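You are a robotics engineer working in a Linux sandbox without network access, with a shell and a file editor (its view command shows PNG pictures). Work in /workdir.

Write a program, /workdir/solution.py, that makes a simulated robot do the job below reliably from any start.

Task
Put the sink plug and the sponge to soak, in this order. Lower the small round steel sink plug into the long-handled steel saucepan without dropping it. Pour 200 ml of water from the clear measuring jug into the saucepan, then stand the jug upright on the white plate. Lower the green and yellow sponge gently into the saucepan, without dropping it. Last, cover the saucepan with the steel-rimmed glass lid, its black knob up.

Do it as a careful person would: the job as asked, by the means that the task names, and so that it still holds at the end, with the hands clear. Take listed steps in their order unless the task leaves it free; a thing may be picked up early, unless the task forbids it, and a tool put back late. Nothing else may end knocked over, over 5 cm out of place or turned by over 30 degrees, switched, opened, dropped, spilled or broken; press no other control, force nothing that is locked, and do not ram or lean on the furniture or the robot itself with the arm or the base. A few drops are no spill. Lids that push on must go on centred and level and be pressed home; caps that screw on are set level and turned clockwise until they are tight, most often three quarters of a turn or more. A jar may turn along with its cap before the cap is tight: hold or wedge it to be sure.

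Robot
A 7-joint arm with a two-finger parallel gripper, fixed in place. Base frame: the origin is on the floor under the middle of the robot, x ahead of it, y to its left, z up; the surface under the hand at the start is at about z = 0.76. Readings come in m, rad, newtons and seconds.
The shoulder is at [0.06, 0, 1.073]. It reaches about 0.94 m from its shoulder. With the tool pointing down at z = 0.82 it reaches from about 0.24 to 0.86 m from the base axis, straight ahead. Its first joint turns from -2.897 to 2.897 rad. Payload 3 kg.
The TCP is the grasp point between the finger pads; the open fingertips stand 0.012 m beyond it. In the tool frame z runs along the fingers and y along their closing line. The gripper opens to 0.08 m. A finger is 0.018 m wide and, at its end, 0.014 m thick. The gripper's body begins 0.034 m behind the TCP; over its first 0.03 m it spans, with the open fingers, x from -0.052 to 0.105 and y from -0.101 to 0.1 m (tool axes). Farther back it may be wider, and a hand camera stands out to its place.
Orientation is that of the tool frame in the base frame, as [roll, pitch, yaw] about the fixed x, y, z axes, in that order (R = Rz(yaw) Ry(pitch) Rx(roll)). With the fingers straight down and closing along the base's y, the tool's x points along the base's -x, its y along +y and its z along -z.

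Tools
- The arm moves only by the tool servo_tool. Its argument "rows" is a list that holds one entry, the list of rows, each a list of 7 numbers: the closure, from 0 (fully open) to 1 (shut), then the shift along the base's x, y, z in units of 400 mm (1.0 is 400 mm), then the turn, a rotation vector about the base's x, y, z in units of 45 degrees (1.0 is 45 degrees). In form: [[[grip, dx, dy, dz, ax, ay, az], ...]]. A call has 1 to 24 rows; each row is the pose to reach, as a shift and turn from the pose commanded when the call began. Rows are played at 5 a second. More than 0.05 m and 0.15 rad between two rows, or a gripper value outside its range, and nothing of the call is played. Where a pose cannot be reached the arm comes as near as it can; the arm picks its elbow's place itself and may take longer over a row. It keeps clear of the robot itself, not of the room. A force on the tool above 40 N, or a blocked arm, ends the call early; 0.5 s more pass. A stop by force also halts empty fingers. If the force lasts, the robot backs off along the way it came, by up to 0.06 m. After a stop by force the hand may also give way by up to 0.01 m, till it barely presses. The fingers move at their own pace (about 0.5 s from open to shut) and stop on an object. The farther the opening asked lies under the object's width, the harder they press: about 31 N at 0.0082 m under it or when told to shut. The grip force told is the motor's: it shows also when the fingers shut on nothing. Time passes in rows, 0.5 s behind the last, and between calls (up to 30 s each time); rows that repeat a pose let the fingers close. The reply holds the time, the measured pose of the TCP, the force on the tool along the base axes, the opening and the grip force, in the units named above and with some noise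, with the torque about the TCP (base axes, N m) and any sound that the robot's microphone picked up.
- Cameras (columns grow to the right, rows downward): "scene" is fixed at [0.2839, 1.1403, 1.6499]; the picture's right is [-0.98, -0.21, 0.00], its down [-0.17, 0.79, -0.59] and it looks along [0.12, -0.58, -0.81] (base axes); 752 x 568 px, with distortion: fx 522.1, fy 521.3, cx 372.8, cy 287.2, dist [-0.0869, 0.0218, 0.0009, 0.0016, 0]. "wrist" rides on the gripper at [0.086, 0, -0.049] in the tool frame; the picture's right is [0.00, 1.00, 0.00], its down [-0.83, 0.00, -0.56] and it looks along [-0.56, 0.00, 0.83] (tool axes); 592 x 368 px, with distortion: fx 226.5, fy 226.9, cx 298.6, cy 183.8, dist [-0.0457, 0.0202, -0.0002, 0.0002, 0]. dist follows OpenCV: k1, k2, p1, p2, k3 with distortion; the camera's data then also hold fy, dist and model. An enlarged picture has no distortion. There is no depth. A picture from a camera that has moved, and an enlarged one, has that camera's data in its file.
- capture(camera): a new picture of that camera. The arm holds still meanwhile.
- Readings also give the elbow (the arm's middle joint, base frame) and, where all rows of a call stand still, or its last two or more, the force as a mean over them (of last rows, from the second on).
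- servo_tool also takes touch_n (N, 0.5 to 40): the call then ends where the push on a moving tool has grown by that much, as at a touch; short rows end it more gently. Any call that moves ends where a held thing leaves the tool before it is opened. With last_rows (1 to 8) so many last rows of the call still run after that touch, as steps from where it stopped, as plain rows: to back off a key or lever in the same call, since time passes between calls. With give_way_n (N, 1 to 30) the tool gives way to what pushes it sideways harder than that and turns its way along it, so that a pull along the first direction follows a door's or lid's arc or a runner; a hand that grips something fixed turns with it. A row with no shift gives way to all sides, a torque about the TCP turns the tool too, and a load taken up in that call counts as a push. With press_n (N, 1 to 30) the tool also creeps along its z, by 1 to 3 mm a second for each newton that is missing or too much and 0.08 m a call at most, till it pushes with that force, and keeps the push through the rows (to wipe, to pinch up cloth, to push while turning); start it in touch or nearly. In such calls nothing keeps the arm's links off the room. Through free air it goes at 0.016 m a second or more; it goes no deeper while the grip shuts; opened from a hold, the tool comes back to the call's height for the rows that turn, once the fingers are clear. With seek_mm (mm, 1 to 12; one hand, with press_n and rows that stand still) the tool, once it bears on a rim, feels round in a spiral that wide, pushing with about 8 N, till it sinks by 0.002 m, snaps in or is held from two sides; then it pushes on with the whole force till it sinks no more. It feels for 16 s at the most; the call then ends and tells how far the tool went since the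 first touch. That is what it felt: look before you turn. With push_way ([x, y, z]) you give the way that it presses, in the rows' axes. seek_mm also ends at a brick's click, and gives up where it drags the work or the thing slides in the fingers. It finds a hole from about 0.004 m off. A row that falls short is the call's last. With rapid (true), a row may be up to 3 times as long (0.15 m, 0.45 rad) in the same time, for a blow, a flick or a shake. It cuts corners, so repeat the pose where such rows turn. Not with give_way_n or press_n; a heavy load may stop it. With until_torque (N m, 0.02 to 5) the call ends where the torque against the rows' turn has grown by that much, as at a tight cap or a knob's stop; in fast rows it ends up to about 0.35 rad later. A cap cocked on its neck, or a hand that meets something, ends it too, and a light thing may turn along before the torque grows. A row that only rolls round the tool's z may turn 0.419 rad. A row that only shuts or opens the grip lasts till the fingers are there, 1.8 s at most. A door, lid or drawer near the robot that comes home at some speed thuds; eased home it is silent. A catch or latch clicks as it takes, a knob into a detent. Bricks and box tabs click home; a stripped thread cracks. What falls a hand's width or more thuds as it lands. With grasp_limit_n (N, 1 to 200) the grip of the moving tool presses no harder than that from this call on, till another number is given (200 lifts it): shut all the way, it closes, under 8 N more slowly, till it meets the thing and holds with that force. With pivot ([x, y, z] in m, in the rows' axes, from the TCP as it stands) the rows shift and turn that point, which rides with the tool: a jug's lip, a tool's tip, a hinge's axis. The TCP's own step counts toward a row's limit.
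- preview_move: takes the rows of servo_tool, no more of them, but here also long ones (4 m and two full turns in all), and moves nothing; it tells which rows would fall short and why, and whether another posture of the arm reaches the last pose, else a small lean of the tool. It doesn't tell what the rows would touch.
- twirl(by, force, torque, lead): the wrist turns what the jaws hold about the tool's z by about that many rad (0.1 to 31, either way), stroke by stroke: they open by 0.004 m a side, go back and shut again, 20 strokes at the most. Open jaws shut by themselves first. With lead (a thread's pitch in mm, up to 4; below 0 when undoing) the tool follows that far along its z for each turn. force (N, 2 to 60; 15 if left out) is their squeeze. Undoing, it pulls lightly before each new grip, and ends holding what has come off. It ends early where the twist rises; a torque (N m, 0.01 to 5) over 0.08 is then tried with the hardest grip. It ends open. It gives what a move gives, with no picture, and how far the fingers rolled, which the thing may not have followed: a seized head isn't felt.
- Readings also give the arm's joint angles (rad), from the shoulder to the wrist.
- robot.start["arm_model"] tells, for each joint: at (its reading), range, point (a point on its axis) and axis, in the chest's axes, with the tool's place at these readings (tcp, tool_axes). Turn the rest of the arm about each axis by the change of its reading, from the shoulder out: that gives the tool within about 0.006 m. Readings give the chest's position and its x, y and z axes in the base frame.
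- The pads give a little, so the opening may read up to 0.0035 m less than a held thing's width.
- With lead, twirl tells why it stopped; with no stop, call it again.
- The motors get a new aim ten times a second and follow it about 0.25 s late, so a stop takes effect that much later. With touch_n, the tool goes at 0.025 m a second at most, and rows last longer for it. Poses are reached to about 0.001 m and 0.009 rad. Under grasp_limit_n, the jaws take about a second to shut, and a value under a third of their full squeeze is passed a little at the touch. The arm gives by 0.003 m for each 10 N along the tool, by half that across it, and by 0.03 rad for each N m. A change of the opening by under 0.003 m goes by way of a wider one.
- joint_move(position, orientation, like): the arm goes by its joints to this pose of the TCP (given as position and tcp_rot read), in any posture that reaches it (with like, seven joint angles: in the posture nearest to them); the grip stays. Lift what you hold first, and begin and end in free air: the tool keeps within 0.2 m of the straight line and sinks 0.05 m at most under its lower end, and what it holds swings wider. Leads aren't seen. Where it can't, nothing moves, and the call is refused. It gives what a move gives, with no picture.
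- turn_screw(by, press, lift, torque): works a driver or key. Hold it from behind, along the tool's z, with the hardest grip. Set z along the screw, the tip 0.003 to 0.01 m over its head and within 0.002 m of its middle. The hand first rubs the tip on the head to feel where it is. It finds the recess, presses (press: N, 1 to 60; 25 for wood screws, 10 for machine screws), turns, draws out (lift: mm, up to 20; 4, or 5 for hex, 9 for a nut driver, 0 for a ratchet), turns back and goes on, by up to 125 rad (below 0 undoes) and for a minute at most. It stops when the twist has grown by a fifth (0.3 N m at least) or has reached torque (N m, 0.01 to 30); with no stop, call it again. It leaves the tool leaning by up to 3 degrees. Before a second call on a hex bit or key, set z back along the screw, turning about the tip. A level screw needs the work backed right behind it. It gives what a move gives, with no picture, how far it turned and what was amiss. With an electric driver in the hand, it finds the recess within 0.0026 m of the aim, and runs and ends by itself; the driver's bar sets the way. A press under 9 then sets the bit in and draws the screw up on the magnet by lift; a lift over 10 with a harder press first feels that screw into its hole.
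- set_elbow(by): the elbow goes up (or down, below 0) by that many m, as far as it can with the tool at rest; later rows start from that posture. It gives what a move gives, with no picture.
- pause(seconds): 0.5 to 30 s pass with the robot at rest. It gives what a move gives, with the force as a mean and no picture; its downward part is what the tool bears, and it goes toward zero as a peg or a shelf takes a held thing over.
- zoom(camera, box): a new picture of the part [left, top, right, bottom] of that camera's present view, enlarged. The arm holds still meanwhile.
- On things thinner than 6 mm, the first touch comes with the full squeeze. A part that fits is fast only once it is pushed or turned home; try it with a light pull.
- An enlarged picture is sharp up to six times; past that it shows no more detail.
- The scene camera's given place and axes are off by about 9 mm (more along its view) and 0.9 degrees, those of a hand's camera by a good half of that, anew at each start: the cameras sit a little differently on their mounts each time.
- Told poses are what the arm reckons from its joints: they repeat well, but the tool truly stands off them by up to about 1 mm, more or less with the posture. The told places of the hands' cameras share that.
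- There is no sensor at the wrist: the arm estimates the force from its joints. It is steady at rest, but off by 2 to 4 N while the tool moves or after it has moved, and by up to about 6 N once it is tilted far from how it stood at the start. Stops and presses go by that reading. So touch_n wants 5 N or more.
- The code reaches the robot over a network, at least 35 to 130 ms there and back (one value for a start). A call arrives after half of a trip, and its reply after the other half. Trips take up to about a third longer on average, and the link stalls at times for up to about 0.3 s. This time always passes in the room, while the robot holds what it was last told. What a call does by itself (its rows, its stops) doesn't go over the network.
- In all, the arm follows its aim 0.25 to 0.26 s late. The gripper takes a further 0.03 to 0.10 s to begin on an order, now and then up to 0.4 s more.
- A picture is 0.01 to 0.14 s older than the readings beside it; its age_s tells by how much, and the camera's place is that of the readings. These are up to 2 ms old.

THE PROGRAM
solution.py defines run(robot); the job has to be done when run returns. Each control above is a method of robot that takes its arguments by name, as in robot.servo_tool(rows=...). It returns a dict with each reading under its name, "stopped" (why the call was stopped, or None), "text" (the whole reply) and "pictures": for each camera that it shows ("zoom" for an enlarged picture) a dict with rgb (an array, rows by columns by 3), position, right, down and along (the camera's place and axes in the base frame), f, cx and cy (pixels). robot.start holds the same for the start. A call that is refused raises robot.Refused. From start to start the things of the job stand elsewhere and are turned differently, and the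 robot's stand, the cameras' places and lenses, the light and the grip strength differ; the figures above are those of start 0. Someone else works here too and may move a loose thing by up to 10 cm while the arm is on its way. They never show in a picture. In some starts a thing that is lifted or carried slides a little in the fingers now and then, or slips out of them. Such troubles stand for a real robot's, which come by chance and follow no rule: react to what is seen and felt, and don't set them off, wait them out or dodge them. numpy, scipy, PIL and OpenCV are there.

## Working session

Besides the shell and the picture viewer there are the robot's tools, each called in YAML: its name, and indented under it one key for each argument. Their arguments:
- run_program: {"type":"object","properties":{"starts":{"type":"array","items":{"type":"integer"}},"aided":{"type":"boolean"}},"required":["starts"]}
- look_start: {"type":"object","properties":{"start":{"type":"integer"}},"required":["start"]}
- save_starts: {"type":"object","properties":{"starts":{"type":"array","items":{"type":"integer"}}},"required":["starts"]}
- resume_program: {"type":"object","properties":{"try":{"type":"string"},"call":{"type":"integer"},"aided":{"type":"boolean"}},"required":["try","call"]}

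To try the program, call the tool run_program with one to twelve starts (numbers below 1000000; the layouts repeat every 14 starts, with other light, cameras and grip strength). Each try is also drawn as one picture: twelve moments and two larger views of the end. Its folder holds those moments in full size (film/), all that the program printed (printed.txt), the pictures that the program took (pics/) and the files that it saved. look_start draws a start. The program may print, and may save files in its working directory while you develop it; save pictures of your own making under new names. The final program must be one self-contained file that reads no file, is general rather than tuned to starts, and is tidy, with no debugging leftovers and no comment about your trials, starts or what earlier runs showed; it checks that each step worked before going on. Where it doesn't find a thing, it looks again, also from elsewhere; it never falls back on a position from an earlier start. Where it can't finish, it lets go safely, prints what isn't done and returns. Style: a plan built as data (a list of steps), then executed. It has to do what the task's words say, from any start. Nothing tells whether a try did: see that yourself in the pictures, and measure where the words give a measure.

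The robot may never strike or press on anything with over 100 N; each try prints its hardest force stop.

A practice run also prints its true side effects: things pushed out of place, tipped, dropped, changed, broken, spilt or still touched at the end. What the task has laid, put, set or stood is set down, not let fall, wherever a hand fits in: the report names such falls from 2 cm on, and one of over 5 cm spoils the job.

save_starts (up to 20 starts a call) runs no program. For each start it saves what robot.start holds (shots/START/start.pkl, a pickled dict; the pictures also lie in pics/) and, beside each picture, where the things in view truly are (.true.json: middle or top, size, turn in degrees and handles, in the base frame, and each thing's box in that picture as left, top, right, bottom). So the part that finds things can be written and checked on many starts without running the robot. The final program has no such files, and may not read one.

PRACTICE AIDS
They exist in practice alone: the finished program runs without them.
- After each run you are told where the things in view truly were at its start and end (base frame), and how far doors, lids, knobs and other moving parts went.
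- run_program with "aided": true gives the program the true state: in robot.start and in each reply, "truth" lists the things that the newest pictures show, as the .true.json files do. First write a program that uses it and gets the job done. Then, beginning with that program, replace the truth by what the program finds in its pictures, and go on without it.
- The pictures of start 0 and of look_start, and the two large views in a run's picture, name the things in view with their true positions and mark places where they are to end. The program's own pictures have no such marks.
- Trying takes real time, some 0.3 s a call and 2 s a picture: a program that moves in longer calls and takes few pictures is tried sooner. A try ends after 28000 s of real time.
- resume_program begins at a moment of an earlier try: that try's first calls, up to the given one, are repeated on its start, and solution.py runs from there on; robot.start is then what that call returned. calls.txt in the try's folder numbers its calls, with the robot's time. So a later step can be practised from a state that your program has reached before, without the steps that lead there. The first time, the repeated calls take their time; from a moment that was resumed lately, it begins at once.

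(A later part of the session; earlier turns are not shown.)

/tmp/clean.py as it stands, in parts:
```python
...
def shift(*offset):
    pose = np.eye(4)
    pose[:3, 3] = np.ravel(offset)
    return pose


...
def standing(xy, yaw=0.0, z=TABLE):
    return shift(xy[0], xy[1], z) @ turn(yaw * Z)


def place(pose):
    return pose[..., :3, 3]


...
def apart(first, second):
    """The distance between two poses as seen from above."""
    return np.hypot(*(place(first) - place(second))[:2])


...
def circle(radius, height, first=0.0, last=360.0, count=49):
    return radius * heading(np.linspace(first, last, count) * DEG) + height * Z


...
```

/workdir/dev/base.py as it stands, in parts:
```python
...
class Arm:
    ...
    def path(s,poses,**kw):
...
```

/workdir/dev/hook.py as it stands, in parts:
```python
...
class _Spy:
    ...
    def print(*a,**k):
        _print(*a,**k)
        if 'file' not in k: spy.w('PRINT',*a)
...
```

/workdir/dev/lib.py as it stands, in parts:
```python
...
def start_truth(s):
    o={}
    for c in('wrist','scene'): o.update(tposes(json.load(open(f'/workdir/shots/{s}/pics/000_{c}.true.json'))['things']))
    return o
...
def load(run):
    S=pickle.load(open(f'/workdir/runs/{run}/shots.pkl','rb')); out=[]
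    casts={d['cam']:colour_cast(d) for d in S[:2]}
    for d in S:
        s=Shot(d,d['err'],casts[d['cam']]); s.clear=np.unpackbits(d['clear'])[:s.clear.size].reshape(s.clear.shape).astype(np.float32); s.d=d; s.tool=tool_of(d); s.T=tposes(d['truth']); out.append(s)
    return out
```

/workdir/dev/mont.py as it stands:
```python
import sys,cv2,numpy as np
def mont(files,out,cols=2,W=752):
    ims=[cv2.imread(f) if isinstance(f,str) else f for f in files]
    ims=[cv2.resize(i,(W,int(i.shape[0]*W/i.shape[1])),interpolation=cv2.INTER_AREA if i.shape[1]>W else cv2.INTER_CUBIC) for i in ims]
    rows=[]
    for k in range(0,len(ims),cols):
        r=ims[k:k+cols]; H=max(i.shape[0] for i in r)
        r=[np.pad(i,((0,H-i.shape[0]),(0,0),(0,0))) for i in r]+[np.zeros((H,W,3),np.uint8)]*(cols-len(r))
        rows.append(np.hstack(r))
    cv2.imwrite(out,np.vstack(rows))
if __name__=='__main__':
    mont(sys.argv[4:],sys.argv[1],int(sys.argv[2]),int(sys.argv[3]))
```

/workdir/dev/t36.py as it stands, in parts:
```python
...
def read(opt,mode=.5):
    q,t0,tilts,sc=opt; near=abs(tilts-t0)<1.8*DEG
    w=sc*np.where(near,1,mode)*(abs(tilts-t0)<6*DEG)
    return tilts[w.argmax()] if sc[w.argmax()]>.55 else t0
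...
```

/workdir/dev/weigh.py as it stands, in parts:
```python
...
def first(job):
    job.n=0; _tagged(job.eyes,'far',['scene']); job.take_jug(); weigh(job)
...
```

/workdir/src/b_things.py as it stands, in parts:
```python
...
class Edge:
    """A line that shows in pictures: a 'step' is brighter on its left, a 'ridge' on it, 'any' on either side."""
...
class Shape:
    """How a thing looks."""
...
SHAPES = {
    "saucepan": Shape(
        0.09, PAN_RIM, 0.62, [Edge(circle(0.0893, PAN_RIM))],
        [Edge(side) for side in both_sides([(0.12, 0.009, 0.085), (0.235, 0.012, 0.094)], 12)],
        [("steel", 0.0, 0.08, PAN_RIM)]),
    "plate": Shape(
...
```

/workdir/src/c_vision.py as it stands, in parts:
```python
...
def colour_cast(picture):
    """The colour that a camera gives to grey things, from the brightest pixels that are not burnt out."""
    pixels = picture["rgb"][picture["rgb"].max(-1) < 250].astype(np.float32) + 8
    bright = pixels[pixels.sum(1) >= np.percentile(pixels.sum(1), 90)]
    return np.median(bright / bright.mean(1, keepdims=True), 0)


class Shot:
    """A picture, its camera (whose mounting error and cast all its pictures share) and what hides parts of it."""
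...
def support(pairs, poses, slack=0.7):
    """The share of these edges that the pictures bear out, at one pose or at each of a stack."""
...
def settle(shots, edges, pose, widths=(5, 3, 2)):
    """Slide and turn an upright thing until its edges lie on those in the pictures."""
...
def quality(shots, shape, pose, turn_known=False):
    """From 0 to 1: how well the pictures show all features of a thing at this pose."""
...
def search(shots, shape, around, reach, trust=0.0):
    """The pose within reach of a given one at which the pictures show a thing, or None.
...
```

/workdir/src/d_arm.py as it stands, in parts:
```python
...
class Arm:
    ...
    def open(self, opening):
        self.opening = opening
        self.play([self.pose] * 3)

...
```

View /workdir/view/a.png

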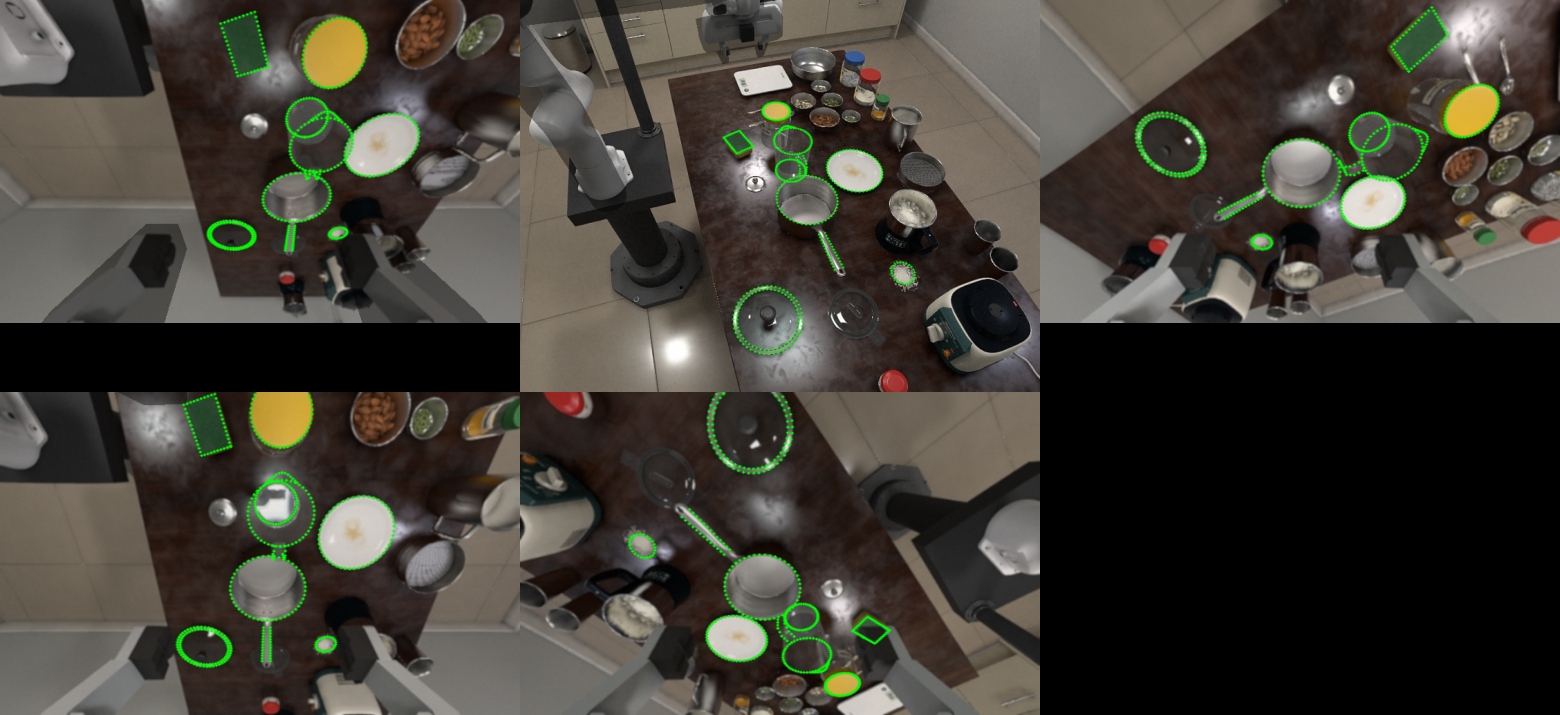

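```bash
cd /workdir/dev && cat >> t59.py <<'EOF'
pickle.dump([dict(sh.picture,cam='scene' if sh is e.first['scene'] else 'wrist',err=sh.error,clear=np.packbits(sh.clear>0)) for sh in shots],open(f'/workdir/runs/{run}/survey.pkl','wb'))
EOF
python t59.py 043_start3016 >/dev/null; cat > surveys.py <<'EOF'
from lib import *
import os
def all_surveys():
    out={}
    for f in sorted(glob.glob('/workdir/runs/0[2-9]*/shots.pkl')):
        d=os.path.dirname(f); r=os.path.basename(d)
        if '034'<=r[:3]<='038': continue
        if not os.path.exists(d+'/survey.pkl'): pickle.dump(pickle.load(open(f,'rb'))[:5],open(d+'/survey.pkl','wb'))
    for f in sorted(glob.glob('/workdir/runs/*/survey.pkl')): r=f.split('/')[-2]; out[int(r.split('start')[1])]=r
    return list(out.values())
def survey(r):
    S=pickle.load(open(f'/workdir/runs/{r}/survey.pkl','rb')); casts={d['cam']:colour_cast(d) for d in S[:2]}; out=[]
    for d in S:
        s=Shot(d,d['err'],casts[d['cam']]); s.clear=np.unpackbits(d['clear'])[:s.clear.size].reshape(s.clear.shape).astype(np.float32); out.append(s)
    T=start_truth(int(r.split('start')[1])%14); T.setdefault('jar',T['saucepan']@shift(-.345,.015,0))
    return out,T
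EOF
cat > t60.py <<'EOF'
from surveys import *
import lib
from multiprocessing import Pool
cv2.setNumThreads(1)
def one(r):
    shots,T=survey(r); out={}
    for n in (sys.argv[1:] or SHAPES):
        seen=[]; lib.best=lambda o:seen.extend(o[1:]); search(shots,SHAPES[n],T['saucepan'],.6)
        out[n]=(max([q for q,p in seen if apart(p,T[n])<.03],default=0),*max([(q,tuple(place(np.linalg.inv(T['saucepan'])@p)[:2].round(2).tolist())) for q,p in seen if apart(p,T[n])>=.03],default=(0,())),r.split('start')[1])
    return out
if __name__=='__main__':
    R=Pool(2).map(one,all_surveys()); print(len(R))
    for n in R[0]:
        A=[r[n] for r in R]; print(n,'sure',SHAPES[n].sure,'| true low',*['%.2f@%s'%(a[0],a[3]) for a in sorted(A)[:4]],'| false high',*['%.2f%s(%.2f)@%s'%(a[1],a[2],a[0],a[3]) for a in sorted(A,key=lambda a:-a[1])[:4]])
EOF
time timeout 560 python t60.py
```

```text
51
saucepan sure 0.62 | true low 0.81@38 0.84@78 0.84@51 0.84@2038 | false high 0.45(0.43, 0.27)(0.86)@71 0.44(-0.57, 0.07)(0.88)@70 0.00()(0.88)@33 0.00()(0.81)@38
plate sure 0.7 | true low 0.89@43 0.90@50 0.90@44 0.91@2003 | false high 0.00()(0.95)@33 0.00()(0.97)@38 0.00()(0.96)@41 0.00()(0.95)@42
lid sure 0.62 | true low 0.79@50 0.81@42 0.82@2038 0.83@68 | false high 0.00()(0.95)@33 0.00()(0.94)@38 0.00()(0.93)@41 0.00()(0.81)@42
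plug sure 0.75 | true low 0.81@3016 0.84@2019 0.87@2064 0.88@2050 | false high 0.86(0.27, 0.2)(0.97)@2018 0.86(0.27, 0.2)(0.97)@1019 0.85(0.27, 0.2)(0.81)@3016 0.85(0.28, 0.2)(0.96)@70
sponge sure 0.6 | true low 0.76@3016 0.80@2050 0.83@59 0.84@72 | false high 0.00()(0.89)@33 0.00()(0.89)@38 0.00()(0.89)@41 0.00()(0.90)@42
jug sure 0.5 | true low 0.60@68 0.62@57 0.63@51 0.63@1008 | false high 0.47(0.44, 0.29)(0.72)@2003 0.44(0.45, 0.25)(0.72)@65 0.41(0.45, 0.25)(0.63)@1008 0.41(0.45, 0.25)(0.68)@2018
jar sure 0.6 | true low 0.80@2003 0.85@62 0.87@44 0.87@50 | false high 0.00()(0.94)@33 0.00()(0.92)@38 0.00()(0.93)@41 0.00()(0.88)@42
grinder sure 0.7 | true low 0.70@65 0.70@3016 0.73@50 0.75@33 | false high 0.53(-0.01, 0.47)(0.87)@46 0.51(-0.11, 0.45)(0.84)@71 0.51(-0.06, 0.44)(0.82)@64 0.51(-0.19, -0.45)(0.82)@78
real	7m52.866s
user	12m10.693s
sys	0m38.033s
```

```bash
cd /workdir/dev && cat > t61.py <<'EOF'
from surveys import *
from multiprocessing import Pool
cv2.setNumThreads(1)
F={'rim':Shape(0,0,0,SHAPES['plug'].rings),'steel':Shape(0,0,0,patches=SHAPES['plug'].patches),'clear':Shape(0,0,0,patches=[('clear',.0,.025,.005)]),'dark':Shape(0,0,0,patches=[('dark',.037,.044,.002)])}
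for rad,z,c in((.0095,.024,.2),(.0095,.024,.1),(.0095,.024,.06),(.008,.016,.1),(.008,.008,.1),(.012,.008,.1)): F[f'knob{rad},{z},{c}']=Shape(0,0,0,[Edge(circle(rad,z,count=13),'any',contrast=c)])
def one(r):
    shots,T=survey(r); P=[settle(shots,SHAPES['plug'].rings,T['plug']),settle(shots,SHAPES['plug'].rings,T['saucepan']@shift(.27,.2,0))]
    return [[[quality(sub,f,p) for p in P] for f in F.values()] for sub in(shots,shots[1:3])]
if __name__=='__main__':
    R=np.array(Pool(2).map(one,all_surveys()))
    for j in(0,1):
        for k,n in enumerate(F): print(j,n.ljust(24),'true',np.percentile(R[:,j,k,0],(0,10,50)),'flour',np.percentile(R[:,j,k,1],(50,90,100)),'least lead %.2f'%(R[:,j,k,0]-R[:,j,k,1]).min())
EOF
time timeout 560 python t61.py
```

```text
0 rim                      true [0.75 0.87 0.96] flour [0.71 0.8  0.82] least lead -0.06
0 steel                    true [0.97 0.99 0.99] flour [0.97 0.99 0.99] least lead -0.01
0 clear                    true [0.93 0.96 0.99] flour [0.99 0.99 0.99] least lead -0.06
0 dark                     true [0.67 0.85 0.99] flour [0.66 0.72 0.82] least lead -0.06
0 knob0.0095,0.024,0.2     true [0.62 0.66 0.72] flour [0.65 0.7  0.75] least lead -0.07
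0 knob0.0095,0.024,0.1     true [0.79 0.8  0.83] flour [0.77 0.82 0.86] least lead -0.05
0 knob0.0095,0.024,0.06    true [0.67 0.7  0.78] flour [0.75 0.8  0.81] least lead -0.11
0 knob0.008,0.016,0.1      true [0.76 0.82 0.85] flour [0.71 0.76 0.77] least lead 0.02
0 knob0.008,0.008,0.1      true [0.79 0.82 0.87] flour [0.51 0.58 0.63] least lead 0.23
0 knob0.012,0.008,0.1      true [0.72 0.76 0.82] flour [0.56 0.62 0.66] least lead 0.14
1 rim                      true [0.53 0.83 0.96] flour [0.71 0.87 0.88] least lead -0.35
1 steel                    true [0.97 0.98 0.98] flour [0.98 0.98 0.99] least lead -0.01
1 clear                    true [0.86 0.92 0.98] flour [0.99 0.99 0.99] least lead -0.12
1 dark                     true [0.4  0.84 0.98] flour [0.71 0.8  0.84] least lead -0.42
1 knob0.0095,0.024,0.2     true [0.58 0.62 0.73] flour [0.59 0.73 0.82] least lead -0.14
1 knob0.0095,0.024,0.1     true [0.72 0.76 0.82] flour [0.71 0.82 0.89] least lead -0.12
1 knob0.0095,0.024,0.06    true [0.54 0.62 0.75] flour [0.7  0.79 0.84] least lead -0.26
1 knob0.008,0.016,0.1      true [0.76 0.79 0.85] flour [0.69 0.79 0.84] least lead -0.03
1 knob0.008,0.008,0.1      true [0.74 0.8  0.86] flour [0.53 0.64 0.71] least lead 0.13
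1 knob0.012,0.008,0.1      true [0.67 0.72 0.79] flour [0.56 0.65 0.75] least lead 0.06
real	0m9.209s
user	0m12.480s
sys	0m1.533s
```

```bash
cd /workdir/dev && cat > t62.py <<'EOF'
from surveys import *
import re
from multiprocessing import Pool
cv2.setNumThreads(1)
F={(rad,z,c):Edge(circle(rad,z,count=13),'any',contrast=c) for rad,z,c in product((.005,.007,.009),(.004,.007),(.07,.1,.15))}
def Q(shots,p):
    a=[quality(shots,Shape(0,0,0,SHAPES['plug'].rings),p),quality(shots,Shape(0,0,0,patches=SHAPES['plug'].patches),p)]
    return [(np.mean(s)+min(s))/2 for s in([*a,support(product(shots,[f]),p)] for f in F.values())]
def one(r):
    shots,T=survey(r); P=[settle(shots,SHAPES['plug'].rings,T['plug']),settle(shots,SHAPES['plug'].rings,T['saucepan']@shift(.27,.2,0))]; near={'0.05':[],'0.15':[]}
    if os.path.exists(f'/workdir/runs/{r}/log.txt'):
        M=re.findall(r'search plug \[(\d+), (\d+)\] (0.05|0.15) <\[(.*?)\]',open(f'/workdir/runs/{r}/log.txt').read())
        S=load(r) if M else None
        for a,b,t,p in M: near[t].append(Q([S[int(a)],S[int(b)]],standing(list(map(float,p.split(','))))))
    return [Q(shots,p) for p in P],near
if __name__=='__main__':
    O=Pool(2).map(one,all_surveys()); R=np.array([o[0] for o in O]); N=[np.array(sum((o[1][t] for o in O),[])) for t in('0.05','0.15')]; print(len(N[0]),len(N[1]))
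    for k,n in enumerate(F): print(n,'true',np.percentile(R[:,0,k],(0,10,50)),'flour',np.percentile(R[:,1,k],(50,90,100)),'lead %.2f'%(R[:,0,k]-R[:,1,k]).min(),'near',*(np.percentile(a[:,k],(0,50)) for a in N))
EOF
time timeout 560 python t62.py
```

```text
31 29
(0.005, 0.004, 0.07) true [0.79 0.84 0.89] flour [0.62 0.67 0.7 ] lead 0.16 near [0.77 0.85] [0.69 0.85]
(0.005, 0.004, 0.1) true [0.81 0.88 0.93] flour [0.56 0.6  0.65] lead 0.23 near [0.82 0.88] [0.74 0.87]
(0.005, 0.004, 0.15) true [0.81 0.87 0.9 ] flour [0.5  0.56 0.61] lead 0.30 near [0.8  0.87] [0.75 0.86]
(0.005, 0.007, 0.07) true [0.77 0.83 0.88] flour [0.67 0.71 0.74] lead 0.10 near [0.77 0.84] [0.57 0.8 ]
(0.005, 0.007, 0.1) true [0.81 0.88 0.92] flour [0.62 0.65 0.71] lead 0.18 near [0.82 0.88] [0.7  0.86]
(0.005, 0.007, 0.15) true [0.81 0.87 0.9 ] flour [0.55 0.59 0.64] lead 0.25 near [0.81 0.88] [0.75 0.87]
(0.007, 0.004, 0.07) true [0.8  0.87 0.9 ] flour [0.64 0.68 0.71] lead 0.13 near [0.8  0.87] [0.73 0.85]
(0.007, 0.004, 0.1) true [0.81 0.88 0.91] flour [0.58 0.63 0.66] lead 0.20 near [0.85 0.89] [0.74 0.84]
(0.007, 0.004, 0.15) true [0.81 0.82 0.88] flour [0.52 0.57 0.59] lead 0.27 near [0.8  0.87] [0.7  0.79]
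(0.007, 0.007, 0.07) true [0.79 0.84 0.88] flour [0.66 0.7  0.73] lead 0.11 near [0.78 0.84] [0.74 0.86]
(0.007, 0.007, 0.1) true [0.81 0.87 0.9 ] flour [0.61 0.65 0.69] lead 0.18 near [0.84 0.88] [0.75 0.86]
(0.007, 0.007, 0.15) true [0.81 0.83 0.89] flour [0.55 0.59 0.62] lead 0.24 near [0.82 0.88] [0.75 0.85]
(0.009, 0.004, 0.07) true [0.81 0.87 0.9 ] flour [0.66 0.7  0.74] lead 0.11 near [0.85 0.89] [0.68 0.81]
(0.009, 0.004, 0.1) true [0.81 0.86 0.89] flour [0.61 0.64 0.69] lead 0.17 near [0.84 0.89] [0.64 0.77]
(0.009, 0.004, 0.15) true [0.72 0.78 0.83] flour [0.54 0.58 0.61] lead 0.20 near [0.77 0.83] [0.61 0.71]
(0.009, 0.007, 0.07) true [0.8  0.86 0.89] flour [0.66 0.71 0.74] lead 0.11 near [0.83 0.87] [0.73 0.84]
(0.009, 0.007, 0.1) true [0.81 0.86 0.89] flour [0.61 0.65 0.69] lead 0.17 near [0.82 0.89] [0.67 0.8 ]
(0.009, 0.007, 0.15) true [0.77 0.8  0.86] flour [0.55 0.59 0.63] lead 0.20 near [0.77 0.87] [0.59 0.75]
real	0m20.430s
user	0m26.622s
sys	0m5.095s
```

```bash
cd /workdir && ls && wc -l src/*.py && cat src/a_geometry.py src/b_things.py
```

```text
dev
pics
runs
shots
solution.py
src
src_bak_016
src_bak_023
src_bak_028
src_bak_043
start0
starts.txt
view
   93 src/a_geometry.py
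  178 src/b_things.py
  278 src/c_vision.py
  165 src/d_arm.py
  171 src/e_eyes.py
  369 src/f_job.py
 1254 total
"""Soak the plug and the sponge: plug into the saucepan, 200 ml of water, jug onto the plate, sponge in, lid on.

Poses are 4 x 4 matrices in the base frame; lengths are in metres and angles in radians.
"""
from dataclasses import dataclass
from functools import cached_property
from itertools import chain, islice, product
from typing import Callable, NamedTuple

import cv2
import numpy as np
from scipy.ndimage import map_coordinates, maximum_filter
from scipy.optimize import brentq, least_squares
from scipy.spatial.transform import Rotation

TABLE = 0.76
DEG = np.pi / 180
X, Y, Z = np.eye(3)


# ---------------------------------------------------------------- geometry

def shift(*offset):
    pose = np.eye(4)
    pose[:3, 3] = np.ravel(offset)
    return pose


def turn(vector):
    pose = np.eye(4)
    pose[:3, :3] = cv2.Rodrigues(np.asarray(vector, float))[0]
    return pose


def rotvec(rotation):
    return Rotation.from_matrix(rotation).as_rotvec()


def standing(xy, yaw=0.0, z=TABLE):
    return shift(xy[0], xy[1], z) @ turn(yaw * Z)


def place(pose):
    return pose[..., :3, 3]


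def yaw_of(pose):
    return np.arctan2(pose[1, 0], pose[0, 0])


def tilt_of(pose):
    return np.arccos(min(pose[2, 2], 1))


def heading(angle):
    return np.stack([np.cos(angle), np.sin(angle), np.zeros_like(angle)], -1)


def carry(pose, points):
    """Points of a body in the base frame, for one pose or a stack of poses."""
    return points @ np.swapaxes(pose[..., :3, :3], -1, -2) + pose[..., None, :3, 3]


def gap(first, second):
    """The distance and the angle between two poses."""
    return (np.linalg.norm(place(first) - place(second)),
            np.linalg.norm(rotvec(first[:3, :3].T @ second[:3, :3])))


def apart(first, second):
    """The distance between two poses as seen from above."""
    return np.hypot(*(place(first) - place(second))[:2])


def blend(first, second, share):
    pose = first @ turn(share * rotvec(first[:3, :3].T @ second[:3, :3]))
    return shift(share * (place(second) - place(first))) @ pose


def circle(radius, height, first=0.0, last=360.0, count=49):
    return radius * heading(np.linspace(first, last, count) * DEG) + height * Z


def polyline(corners, pieces):
    corners = np.array(corners, float)
    length = np.r_[0, np.cumsum(np.linalg.norm(np.diff(corners, axis=0), axis=1))]
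    return np.stack([np.interp(np.linspace(0, length[-1], pieces + 1), length, column) for column in corners.T], -1)


def lattice(*values):
    return np.array(list(product(*values)), float)


# ---------------------------------------------------------------- the things, each in its own frame
# The origin is the middle of the foot; x points to the handle, or along the sponge.

@dataclass
class Edge:
    """A line that shows in pictures: a 'step' is brighter on its left, a 'ridge' on it, 'any' on either side."""
    points: np.ndarray
    kind: str = "step"
    channel: str = "light"
    contrast: float = 0.3


@dataclass
class Shape:
    """How a thing looks."""
    radius: float
    height: float
    sure: float  # the quality from which a sighting counts
    rings: list = ()  # edges that look the same from all sides
    marks: list = ()  # edges that show how the thing is turned
    patches: list = ()  # coloured rings: colour, inner and outer radius, height
    clear: bool = False

    @property
    def edges(self):
        return [*self.rings, *self.marks]


def faint(points, kind="any"):
    return Edge(points, kind, contrast=0.1)


def both_sides(corners, pieces):
    left = polyline(corners, pieces)
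    return left[::-1], left * [1, -1, 1]


def jug_rim(first, last, count):
    """A part of the jug's rim, which bulges to a spout opposite the handle."""
    angles = np.linspace(first, last, count)
    radius = 0.0589 + 0.0116 * np.exp(-((angles - 180) / 17.5) ** 2)
    return circle(radius[:, None], JUG_RIM, first, last, count)


PAN_RIM, PAN_FLOOR, LID_SEAT, PLATE_WELL = 0.0927, 0.005, 0.086, 0.006
JUG_RIM, JUG_FLOOR = 0.145, 0.0035
JUG_LIP = np.array([-0.071, 0.0, JUG_RIM])
JUG_HANDLE = [(0.062, 0.011, 0.135), (0.082, 0.011, 0.135), (0.097, 0.011, 0.12), (0.097, 0.011, 0.09)]
JUG_FOOT = [Edge(circle(*ring, -45, 45, 21), contrast=0.2) for ring in ((0.05, 0.0005), (0.0482, JUG_FLOOR))]
WET_ARC = circle(0.047, JUG_FLOOR, 128, 232, 13)  # this and the chord bound the water on a tilted jug's floor
WET_CHORD = polyline([(0, -0.04, JUG_FLOOR), (0, 0.04, JUG_FLOOR)], 16)
MENISCUS = 0.0015  # how much higher than its level the water's edge shows
CLINGING_ML = 10  # what the spout and surface tension hold back in a tilted jug
SPONGE = np.array([0.0475, 0.0325, 0.032])

SHAPES = {
    "saucepan": Shape(
        0.09, PAN_RIM, 0.62, [Edge(circle(0.0893, PAN_RIM))],
        [Edge(side) for side in both_sides([(0.12, 0.009, 0.085), (0.235, 0.012, 0.094)], 12)],
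        [("steel", 0.0, 0.08, PAN_RIM)]),
    "plate": Shape(
        0.095, 0.02, 0.7, [Edge(circle(0.0947, 0.02))], patches=[("white", 0.04, 0.088, 0.02)]),
    "lid": Shape(
        0.09, 0.058, 0.62, [Edge(circle(0.0894, 0.01)), Edge(circle(0.08, 0.01)[::-1])],
        patches=[("dark", 0.0, 0.017, 0.055)]),
    "plug": Shape(
        0.034, 0.027, 0.75, [Edge(circle(0.0335, 0.004, count=25))], patches=[("steel", 0.012, 0.03, 0.005)]),
    "sponge": Shape(
        0.056, 0.032, 0.6,
        marks=[Edge(polyline(SPONGE * [(1, 1, 1), (-1, 1, 1), (-1, -1, 1), (1, -1, 1), (1, 1, 1)], 44),
                    channel="green", contrast=0.15)],
        patches=[("green", 0.0, 0.042, 0.032)]),
    "jug": Shape(
        0.06, JUG_RIM, 0.5, [faint(circle(0.0589, JUG_RIM), "ridge"), faint(circle(0.0511, JUG_FLOOR))],
        [faint(jug_rim(155, 205, 13), "ridge"), *map(faint, both_sides(JUG_HANDLE, 7))],
        [("clear", 0.0, 0.05, 0.07)], clear=True),
    "jar": Shape(
        0.052, 0.141, 0.6, [Edge(circle(0.0466, 0.141), channel="yellow")], patches=[("yellow", 0.0, 0.046, 0.14)]),
    "grinder": Shape(
        0.068, 0.147, 0.7, [Edge(circle(0.066, 0.147))], patches=[("cream", 0.0, 0.055, 0.147)]),
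}

# The same things against steel or china instead of the dark table.
PLACED = {
    "plug": Shape(0.034, 0.027, 0.55, [Edge(circle(*ring, count=25), "any", contrast=0.2)
                                       for ring in ((0.0333, 0.004), (0.0095, 0.024))]),
    "jug": Shape(0.06, JUG_RIM, 0.45, [faint(circle(0.0589, JUG_RIM), "ridge"), faint(circle(0.0485, JUG_FLOOR))]),
    "sponge": Shape(0.056, 0.032, 0.5, patches=[("green", 0.0, 0.03, 0.032)]),
    "lid": Shape(0.09, 0.058, 0.48, [Edge(circle(0.0894, 0.01)), Edge(circle(0.021, 0.051, count=25)[::-1])],
                 patches=[("dark", 0.0, 0.017, 0.055)]),
}

# What each camera sees of a thing in the hand.
HELD = {
    "jug": {"wrist": [faint(points) for points in (
                circle(0.05, 0.001, -70, 70, 21), *both_sides([(0.0165, 0.0479, 0.01), (0.0198, 0.0539, 0.105)], 12),
                carry(shift(0.096, 0, 0.039) @ turn(90 * DEG * Y), circle(0.011, 0.0, -80, 80, 9)))],
            "scene": [faint(jug_rim(0, 360, 73), "ridge"), faint(circle(0.05, 0.002))]},
    "lid": dict.fromkeys(("wrist", "scene"), [faint(circle(0.0902, 0.0097)), faint(circle(0.0792, 0.0102))]),
}


def bulk(name):
    """Points all over a thing."""
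    shape = SHAPES[name]
    if name == "sponge":
        return SPONGE * lattice((-1, 0, 1), (-1, 1), (0, 1))
    if name == "jug":
        return np.concatenate([jug_rim(0, 360, 25), *(circle(0.05 + 0.07 * z, z, count=25) for z in (0, 0.05, 0.1))])
    if name in ("lid", "plug"):
        return np.r_[circle(shape.radius, 0, count=25), circle(shape.radius / 4, shape.height, count=9)]
    return np.r_[circle(shape.radius, 0, count=25), circle(shape.radius, shape.height, count=25)]


def posts(name, pose):
    """Upright cylinders (x, y, top, radius) that together enclose a thing."""
    shape = SHAPES[name]
    whole = (0, 0, shape.height, shape.radius)
    parts = np.array({
        "saucepan": [whole, *((x, 0, 0.078 + 0.08 * x, 0.016) for x in np.arange(0.1, 0.26, 0.02))],
        "jug": [whole, (-0.05, 0, JUG_RIM, 0.022), (0.07, 0, 0.138, 0.014), (0.09, 0, 0.138, 0.014)],
        "lid": [(0, 0, 0.02, 0.09), (0, 0, 0.035, 0.06), (0, 0, shape.height, 0.02)],
        "sponge": [(x, 0, shape.height, 0.038) for x in (-0.02, 0.02)]}.get(name, [whole]))
    return np.column_stack([carry(pose, parts[:, :3]), parts[:, 3]])


def jug_bore(height):
    return 0.048 + 0.0095 * height / JUG_RIM


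def water_edges(level):
    """The near and the far edge of the water in an upright jug, as seen from its x."""
    return [Edge(circle(jug_bore(level), level, *arc, 21), kind, contrast=0.2)
            for arc, kind in (((45, -45), "step"), ((135, 225), "any"))]


def upright_ml(level):
    return np.pi * jug_bore((level + JUG_FLOOR) / 2) ** 2 * (level - JUG_FLOOR) * 1e6


def waterline(tilt, height=JUG_FLOOR):
    """The x at which the water's surface crosses this height in a jug that has stopped pouring at this tilt."""
    return (JUG_RIM - height) / np.tan(tilt) - 0.064


def tilted_ml(tilt):
    """What stays in the jug at this tilt."""
    heights = np.linspace(JUG_FLOOR, JUG_RIM, 200)
    share = np.clip(waterline(tilt, heights) / jug_bore(heights), -1, 1)
    areas = jug_bore(heights) ** 2 * (np.arccos(-share) + share * np.sqrt(1 - share ** 2))
    return areas.mean() * (JUG_RIM - JUG_FLOOR) * 1e6 + CLINGING_ML


def tilt_leaving(ml):
    return brentq(lambda tilt: tilted_ml(tilt) - max(ml, CLINGING_ML + 1), 5 * DEG, 89 * DEG)


CAMERA, CAMERA_DIP = np.array([0.086, 0, -0.049]), 55.8 * DEG
HAND = np.r_[lattice((-0.018, 0.018), np.linspace(-0.095, 0.095, 11), (-0.034,)),
             lattice((-0.03, 0.03), np.linspace(-0.101, 0.101, 11), (-0.05, -0.1)),
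             lattice((-0.052,), (-0.017, 0.017), (-0.045, -0.082))]
HAND_CAMERA = np.array([(x, y, z) for x, z in ((0.095, -0.051), (0.11, -0.072), (0.076, -0.065), (0.04, -0.12))
                        for y in (-0.018, 0, 0.018)])


def finger(opening, side):
    """The corners of one finger, in the tool's frame."""
    tip, knuckle = lattice((-0.01, 0.01), (0, 0.015), (0.011,)), lattice((-0.012, 0.012), (0, 0.027), (-0.024, -0.04))
    return (np.r_[tip, knuckle] + opening / 2 * Y) * [1, side, 1]


def pad_edges(opening):
    """Where the dark pads meet the light fingers, in the tool's frame."""
    borders = ([(0.0113, 0.0081, -0.0038), (0.0113, 0.0081, 0.0062)],
               [(-0.0065, 0.0069, -0.0073), (0.0053, 0.0068, -0.0073)])
    return [Edge(side) for border in borders for side in both_sides(border + opening / 2 * Y, 5)]
```

```bash
cd /workdir && cat src/c_vision.py
```

```text
# ---------------------------------------------------------------- pictures

BLOOM = 0.28  # pixels by which bright things look larger than they are


def colour_cast(picture):
    """The colour that a camera gives to grey things, from the brightest pixels that are not burnt out."""
    pixels = picture["rgb"][picture["rgb"].max(-1) < 250].astype(np.float32) + 8
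    bright = pixels[pixels.sum(1) >= np.percentile(pixels.sum(1), 90)]
    return np.median(bright / bright.mean(1, keepdims=True), 0)


class Shot:
    """A picture, its camera (whose mounting error and cast all its pictures share) and what hides parts of it."""

    def __init__(self, picture, error, cast):
        self.picture, self.error, self.burnt_out = picture, error, 263 / cast.max()
        self.rgb = (cv2.GaussianBlur(picture["rgb"].astype(np.float32), (0, 0), 0.8) + 8) / cast
        red, green, blue = np.moveaxis(self.rgb, -1, 0)
        self.channels = {"light": (green + blue) / 2, "green": green - red, "yellow": green - blue}
        self.brightness = cv2.GaussianBlur(self.channels["light"], (0, 0), 2.5)
        self.clear = np.ones(red.shape, np.float32)
        self.axes = np.column_stack([picture["right"], picture["down"], picture["along"]])

    def project(self, points):
        picture = self.picture
        local = ((points - picture["position"]) @ self.axes - self.error[:3]) @ turn(self.error[3:])[:3, :3]
        depth = np.maximum(local[..., 2], 0.005)
        x, y = np.clip(local[..., 0] / depth, -3, 3), np.clip(local[..., 1] / depth, -3, 3)
        k1, k2, p1, p2, _ = picture.get("dist", np.zeros(5))
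        r2 = x * x + y * y
        swell = 1 + k1 * r2 + k2 * r2 * r2
        x, y = (x * swell + 2 * p1 * x * y + p2 * (r2 + 2 * x * x),
                y * swell + 2 * p2 * x * y + p1 * (r2 + 2 * y * y))
        return np.stack([picture["cx"] + picture["f"] * x, picture["cy"] + picture.get("fy", picture["f"]) * y], -1)

    def hide(self, points):
        cv2.fillConvexPoly(self.clear, cv2.convexHull(np.round(self.project(points)).astype(np.int32)), 0)

    @cached_property
    def colours(self):
        """How well each pixel has each colour, from 0 to 1; brightness counts against the brown table."""
        red, green, blue = np.moveaxis(np.log(np.minimum(self.rgb, self.burnt_out)), -1, 0)
        light, green, yellow = np.log(self.channels["light"]), green - red, green - blue
        brown = (green < -0.12) & (yellow < 0.3)
        light -= np.median(light[brown]) if brown.mean() > 0.03 else np.percentile(light, 10)
        grey = np.clip(2 - 6 * np.hypot(green, yellow), 0, 1)
        measures = {"steel": grey * (light - 0.1) / 0.5, "white": grey * (light - 0.7) / 0.7,
                    "clear": grey * np.minimum(light + 0.1, 2.0 - light) / 0.3, "dark": (1.1 - light) / 0.5,
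                    "cream": np.minimum((light - 0.5) / 0.5, (0.4 - yellow) / 0.1),
                    "green": np.minimum(green - 0.1, yellow - 0.02) / 0.12,
                    "yellow": np.minimum(yellow - 0.4, green + 0.45) / 0.2}
        return {name: np.clip(measure, 0, 1) for name, measure in measures.items()}

    def response(self, edge, pose, offsets):
        """Contrast across each piece of an edge at these pixel offsets, with its places, normals and visibility."""
        ends = self.project(carry(pose, edge.points))
        middle, along = (ends[..., 1:, :] + ends[..., :-1, :]) / 2, np.diff(ends, axis=-2)
        normal = along[..., ::-1] * [-1, 1] / (np.linalg.norm(along, axis=-1, keepdims=True) + 1e-9)

        def across(extra):
            at = middle[..., None, :] + (offsets + extra)[:, None] * normal[..., None, :]
            return np.mean([sample(self.channels[edge.channel], at + share * along[..., None, :])
                            for share in (-0.375, -0.125, 0.125, 0.375)], 0)

        if edge.kind == "ridge":
            contrast = 2 * across(0.0) - across(-2.5) - across(2.5)
        else:
            contrast = across(-1.2) - across(1.2)
        contrast /= edge.contrast * sample(self.brightness, middle)[..., None]
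        seen = sample(self.clear, middle, "constant") > 0.99
        return abs(contrast) if edge.kind == "any" else contrast, middle, normal, seen


def best(options):
    """Of (score, value) pairs, the value with the highest score."""
    return max(options, key=lambda option: option[0])[1]


def sample(image, pixels, mode="nearest"):
    return map_coordinates(image, [pixels[..., 1], pixels[..., 0]], order=1, mode=mode)


def support(pairs, poses, slack=0.7):
    """The share of these edges that the pictures bear out, at one pose or at each of a stack."""
    found = visible = pieces = 0
    for shot, edge in pairs:
        contrast, _, _, seen = shot.response(edge, poses, np.array([-slack, 0, slack]))
        strength = contrast.max(-1)
        found = found + (np.tanh(strength) / (1 + (strength / 8) ** 4) * seen).sum(-1)
        visible, pieces = visible + seen.sum(-1), pieces + seen.shape[-1]
    return found / np.maximum(visible, 0.3 * pieces)


def likeness(shot, shape, grid):
    """For each place of a square grid on the table: the evidence that the thing stands there, and its weight."""
    cell = grid[0, 1, 0] - grid[0, 0, 0]
    span = np.arange(-round(0.1 / cell), round(0.1 / cell) + 1) * cell
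    spoke = span + 1j * span[:, None]
    radius, outward = abs(spoke), np.exp(1j * np.angle(spoke))

    def from_above(height, *images):
        pixels = shot.project(grid + height * Z).astype(np.float32)
        return [cv2.remap(image, pixels, None, cv2.INTER_LINEAR) for image in (shot.clear, *images)]

    def gather(image, kernel):
        return cv2.filter2D(image.astype(np.float32), -1, kernel.astype(np.float32), borderType=cv2.BORDER_CONSTANT)

    evidence, weight = [], []
    for ring in shape.rings:
        clear, image, brightness = from_above(ring.points[0, 2], shot.channels[ring.channel], shot.brightness)
        dy, dx = np.gradient(cv2.GaussianBlur(image, (0, 0), 0.8))
        if ring.kind == "any":
            field, wanted = (dx + 1j * dy) ** 2 / (np.hypot(dx, dy) + 1e-6), outward ** 2
        elif ring.kind == "ridge":
            (dxy, dxx), dyy = np.gradient(dx), np.gradient(dy, axis=0)
            field, wanted = dyy - dxx - 2j * dxy, outward ** 2
        else:
            field, wanted = -dx - 1j * dy, outward * np.sign(ring.points[1, 1])
        field = field / np.hypot(abs(field), 0.25 * ring.contrast * (brightness + 1)) * clear
        band = np.exp(-((radius - np.hypot(*ring.points[0, :2])) / cell) ** 2)
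        band /= band.sum()
        evidence.append(sum(gather(part(field ** power), band * part(wanted ** power)) / 2
                            for part in (np.real, np.imag) for power in (1, 3)))
        weight.append(gather(clear, band))
    for colour, inner, outer, height in shape.patches:
        clear, image = from_above(height, shot.colours[colour])
        band = (radius >= inner) & (radius <= outer)
        evidence.append(gather(image * clear, 0.5 * band / band.sum()))
        weight.append(gather(clear, 0.5 * band / band.sum()))
    whole = len(shape.rings) + 0.5 * len(shape.patches)
    return sum(evidence) / whole, sum(weight) / whole


def candidates(shots, shape, around, reach, count=6):
    """The likeliest places for a thing within reach of a point."""
    span = np.arange(-reach - 0.1, reach + 0.1, 0.002)
    grid = around + np.stack([*np.meshgrid(span, span), np.zeros((len(span), len(span)))], -1)
    evidence, weight = np.sum([likeness(shot, shape, grid) for shot in shots], 0)
    score = evidence / np.maximum(weight, 0.3 + 0.3 * len(shots)) * (np.hypot(span, span[:, None]) < reach)
    peaks = (score == maximum_filter(score, 15)) & (score > max(0.1, 0.6 * score.max()))
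    return grid[peaks][np.argsort(-score[peaks])[:count]]


def trace(shot, edge, pose, width):
    """Where the pieces of an edge really show, within width pixels of where the pose puts them."""
    offsets = np.arange(-width, width + 0.01, 0.5)
    contrast, middle, normal, seen = shot.response(edge, pose, offsets)
    strongest = (contrast * (1 - 0.4 * (offsets / width) ** 2)).argmax(1)
    inner = np.clip(strongest, 1, len(offsets) - 2)
    before, peak, after = (contrast[np.arange(len(inner)), inner + step] for step in (-1, 0, 1))
    offset = offsets[inner] + np.clip((after - before) / np.maximum(2 * peak - before - after, 1e-6), -2, 2) / 4
    weight = seen * (strongest == inner) * np.clip(2 * peak - 0.5, 0, 1)
    return middle + offset[:, None] * normal, normal * weight[:, None]


def miss(shot, edge, pose, pixels, normal):
    """By how many pixels the pieces of an edge lie beside their traced places."""
    ends = shot.project(carry(pose, edge.points))
    return (((ends[1:] + ends[:-1]) / 2 - pixels) * normal).sum(1)


def fit(sightings, spread, widths):
    """Find the numbers, each expected within its spread, that lay sightings(numbers) on the edges in the pictures."""
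    numbers = np.zeros(len(spread))
    for width in widths:
        traced = [trace(shot, edge, pose, width) for shot, edge, pose in sightings(numbers)]

        def misses(values):
            return np.concatenate([values / spread, *(miss(*seen, *at) for seen, at in zip(sightings(values), traced))])

        numbers = least_squares(misses, numbers, x_scale=spread, loss="soft_l1", f_scale=0.5, max_nfev=12).x
    return numbers


def settle(shots, edges, pose, widths=(5, 3, 2)):
    """Slide and turn an upright thing until its edges lie on those in the pictures."""
    def moved(numbers):
        return pose @ standing(numbers, numbers[2], 0.0)

    return moved(fit(lambda numbers: product(shots, edges, [moved(numbers)]),
                     np.array([0.01, 0.01, 0.05]), widths))


def silhouette(shot, shape, pose):
    points = np.concatenate([ring.points for ring in shape.rings])
    hull = cv2.convexHull(shot.project(carry(pose, points)).astype(np.float32), clockwise=True, returnPoints=False)
    return faint(polyline(points[[*hull[:, 0], hull[0, 0]]], 60), "step")


def quality(shots, shape, pose, turn_known=False):
    """From 0 to 1: how well the pictures show all features of a thing at this pose."""
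    scores = [support(product(shots, [ring]), pose) for ring in shape.rings]
    if shape.marks and not (turn_known and shape.rings):
        scores.append(support(product(shots, shape.marks), pose))
    for colour, inner, outer, height in shape.patches:
        points = carry(pose, np.concatenate([circle(radius, height) for radius in np.linspace(inner, outer, 5)[1:]]))
        seen = np.array([sample(shot.clear, shot.project(points), "constant") for shot in shots])
        found = np.array([sample(shot.colours[colour], shot.project(points)) for shot in shots])
        scores.append(((found * seen).sum() + 4) / (seen.sum() + 10))
    if shape.clear:
        scores.append(support([(shot, silhouette(shot, shape, pose)) for shot in shots], pose))
    return (np.mean(scores) + min(scores)) / 2


def search(shots, shape, around, reach, trust=0.0):
    """The pose within reach of a given one at which the pictures show a thing, or None.

    Trust counts in favour of the given pose itself.
    """
    options = [(shape.sure, None)]
    if trust:
        pose = settle(shots, shape.edges, around)
        options.append((quality(shots, shape, pose, turn_known=True) + trust, pose))
    for spot in candidates(shots, shape, place(around), reach):
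        pose = settle(shots, shape.rings, shift(spot - place(around)) @ around)
        if shape.marks:
            turned = np.array([pose @ turn(yaw * DEG * Z) for yaw in np.arange(0, 360, 1.5)])
            pose = settle(shots, shape.edges, turned[support(product(shots, shape.marks), turned, 1.5).argmax()])
        options.append((quality(shots, shape, pose), pose))
    return best(options)


def reseat(pairs, tool, seats):
    """Where in the tool's frame these edges show a thing that has swivelled in the fingers from one of these seats."""
    def moved(numbers):
        return shift(numbers[:3]) @ turn(numbers[3:]) @ likeliest

    swivelled = np.array([turn(angle * DEG * Y) @ seat for seat in seats for angle in np.arange(-12, 12, 0.25)])
    likeliest = swivelled[support(pairs, tool @ swivelled, 2.0).argmax()]
    return moved(fit(lambda numbers: [(*pair, tool @ moved(numbers)) for pair in pairs],
                     np.array([3e-5, 3e-5, 3e-5, 0.02, 0.04, 0.02]), (10, 5, 3)))


def read_level(shot, jug):
    """The millilitres in the standing jug, from its floor up to the water's edge, or None unless both show."""
    x, y, _ = shot.picture["position"] - place(jug)
    facing = standing(place(jug), np.arctan2(y, x), jug[2, 3])
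    poses = np.array([facing @ shift(*offset, 0) for offset in lattice(*[np.arange(-0.003, 0.003, 0.0002)] * 2)])
    feet = support(product([shot], JUG_FOOT), poses, 0.0)
    pose, levels = poses[feet.argmax()], np.arange(0.02, 0.125, 0.0002)
    tops = [support(product([shot], water_edges(level)), pose, 0.0) for level in levels]
    if min(feet.max(), max(tops)) < 0.42:
        return None
    level = levels[np.argmax(tops)]
    *_, rise = fit(lambda by: product([shot], JUG_FOOT + water_edges(level + by[2]), [pose @ shift(*by[:2], 0)]),
                   np.full(3, 0.005), (3, 2))
    return upright_ml(level + rise - MENISCUS)


def calibrate(errors, views, pads):
    """Correct the cameras' mounting errors till all views of things and of the finger pads agree.

    A view is (shot, name, the pose seen in it), a pad is (shot, edge, the tool's pose). Gives the things' poses.
    """
    first = {name: pose for _, name, pose in views}
    traced = [(shot, edge, pose, None, *trace(shot, edge, pose, 50)) for shot, edge, pose in pads]
    for shot, name, pose in views:
        pose = standing(place(pose), yaw_of(first[name]))
        traced += [(shot, ring, first[name], name, *trace(shot, ring, pose, 3)) for ring in SHAPES[name].rings]
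    spread = np.r_[np.repeat([0.004, 0.007, 0.008, 0.012], 3), 0.05, [0.1] * 2 * len(first)]

    def adopt(values):
        errors["wrist"][:], errors["scene"][:] = values[:6], values[6:12]
        return dict(zip(first, (shift(*move, 0) for move in values[13:].reshape(-1, 2))))

    def misses(values):
        moves, parts = adopt(values), [values / spread]
        for shot, edge, pose, name, pixels, normal in traced:
            bloom = (BLOOM + values[12] * (shot.error is errors["wrist"])) * np.linalg.norm(normal, axis=1)
            parts.append(miss(shot, edge, moves[name] @ pose if name else pose, pixels, normal) + bloom)
        return np.concatenate(parts)

    numbers = least_squares(misses, np.zeros(len(spread)), x_scale=spread, loss="soft_l1").x
    numbers = least_squares(misses, numbers, x_scale=spread, loss="cauchy", f_scale=0.7).x
    return {name: move @ first[name] for name, move in adopt(numbers).items()}
```

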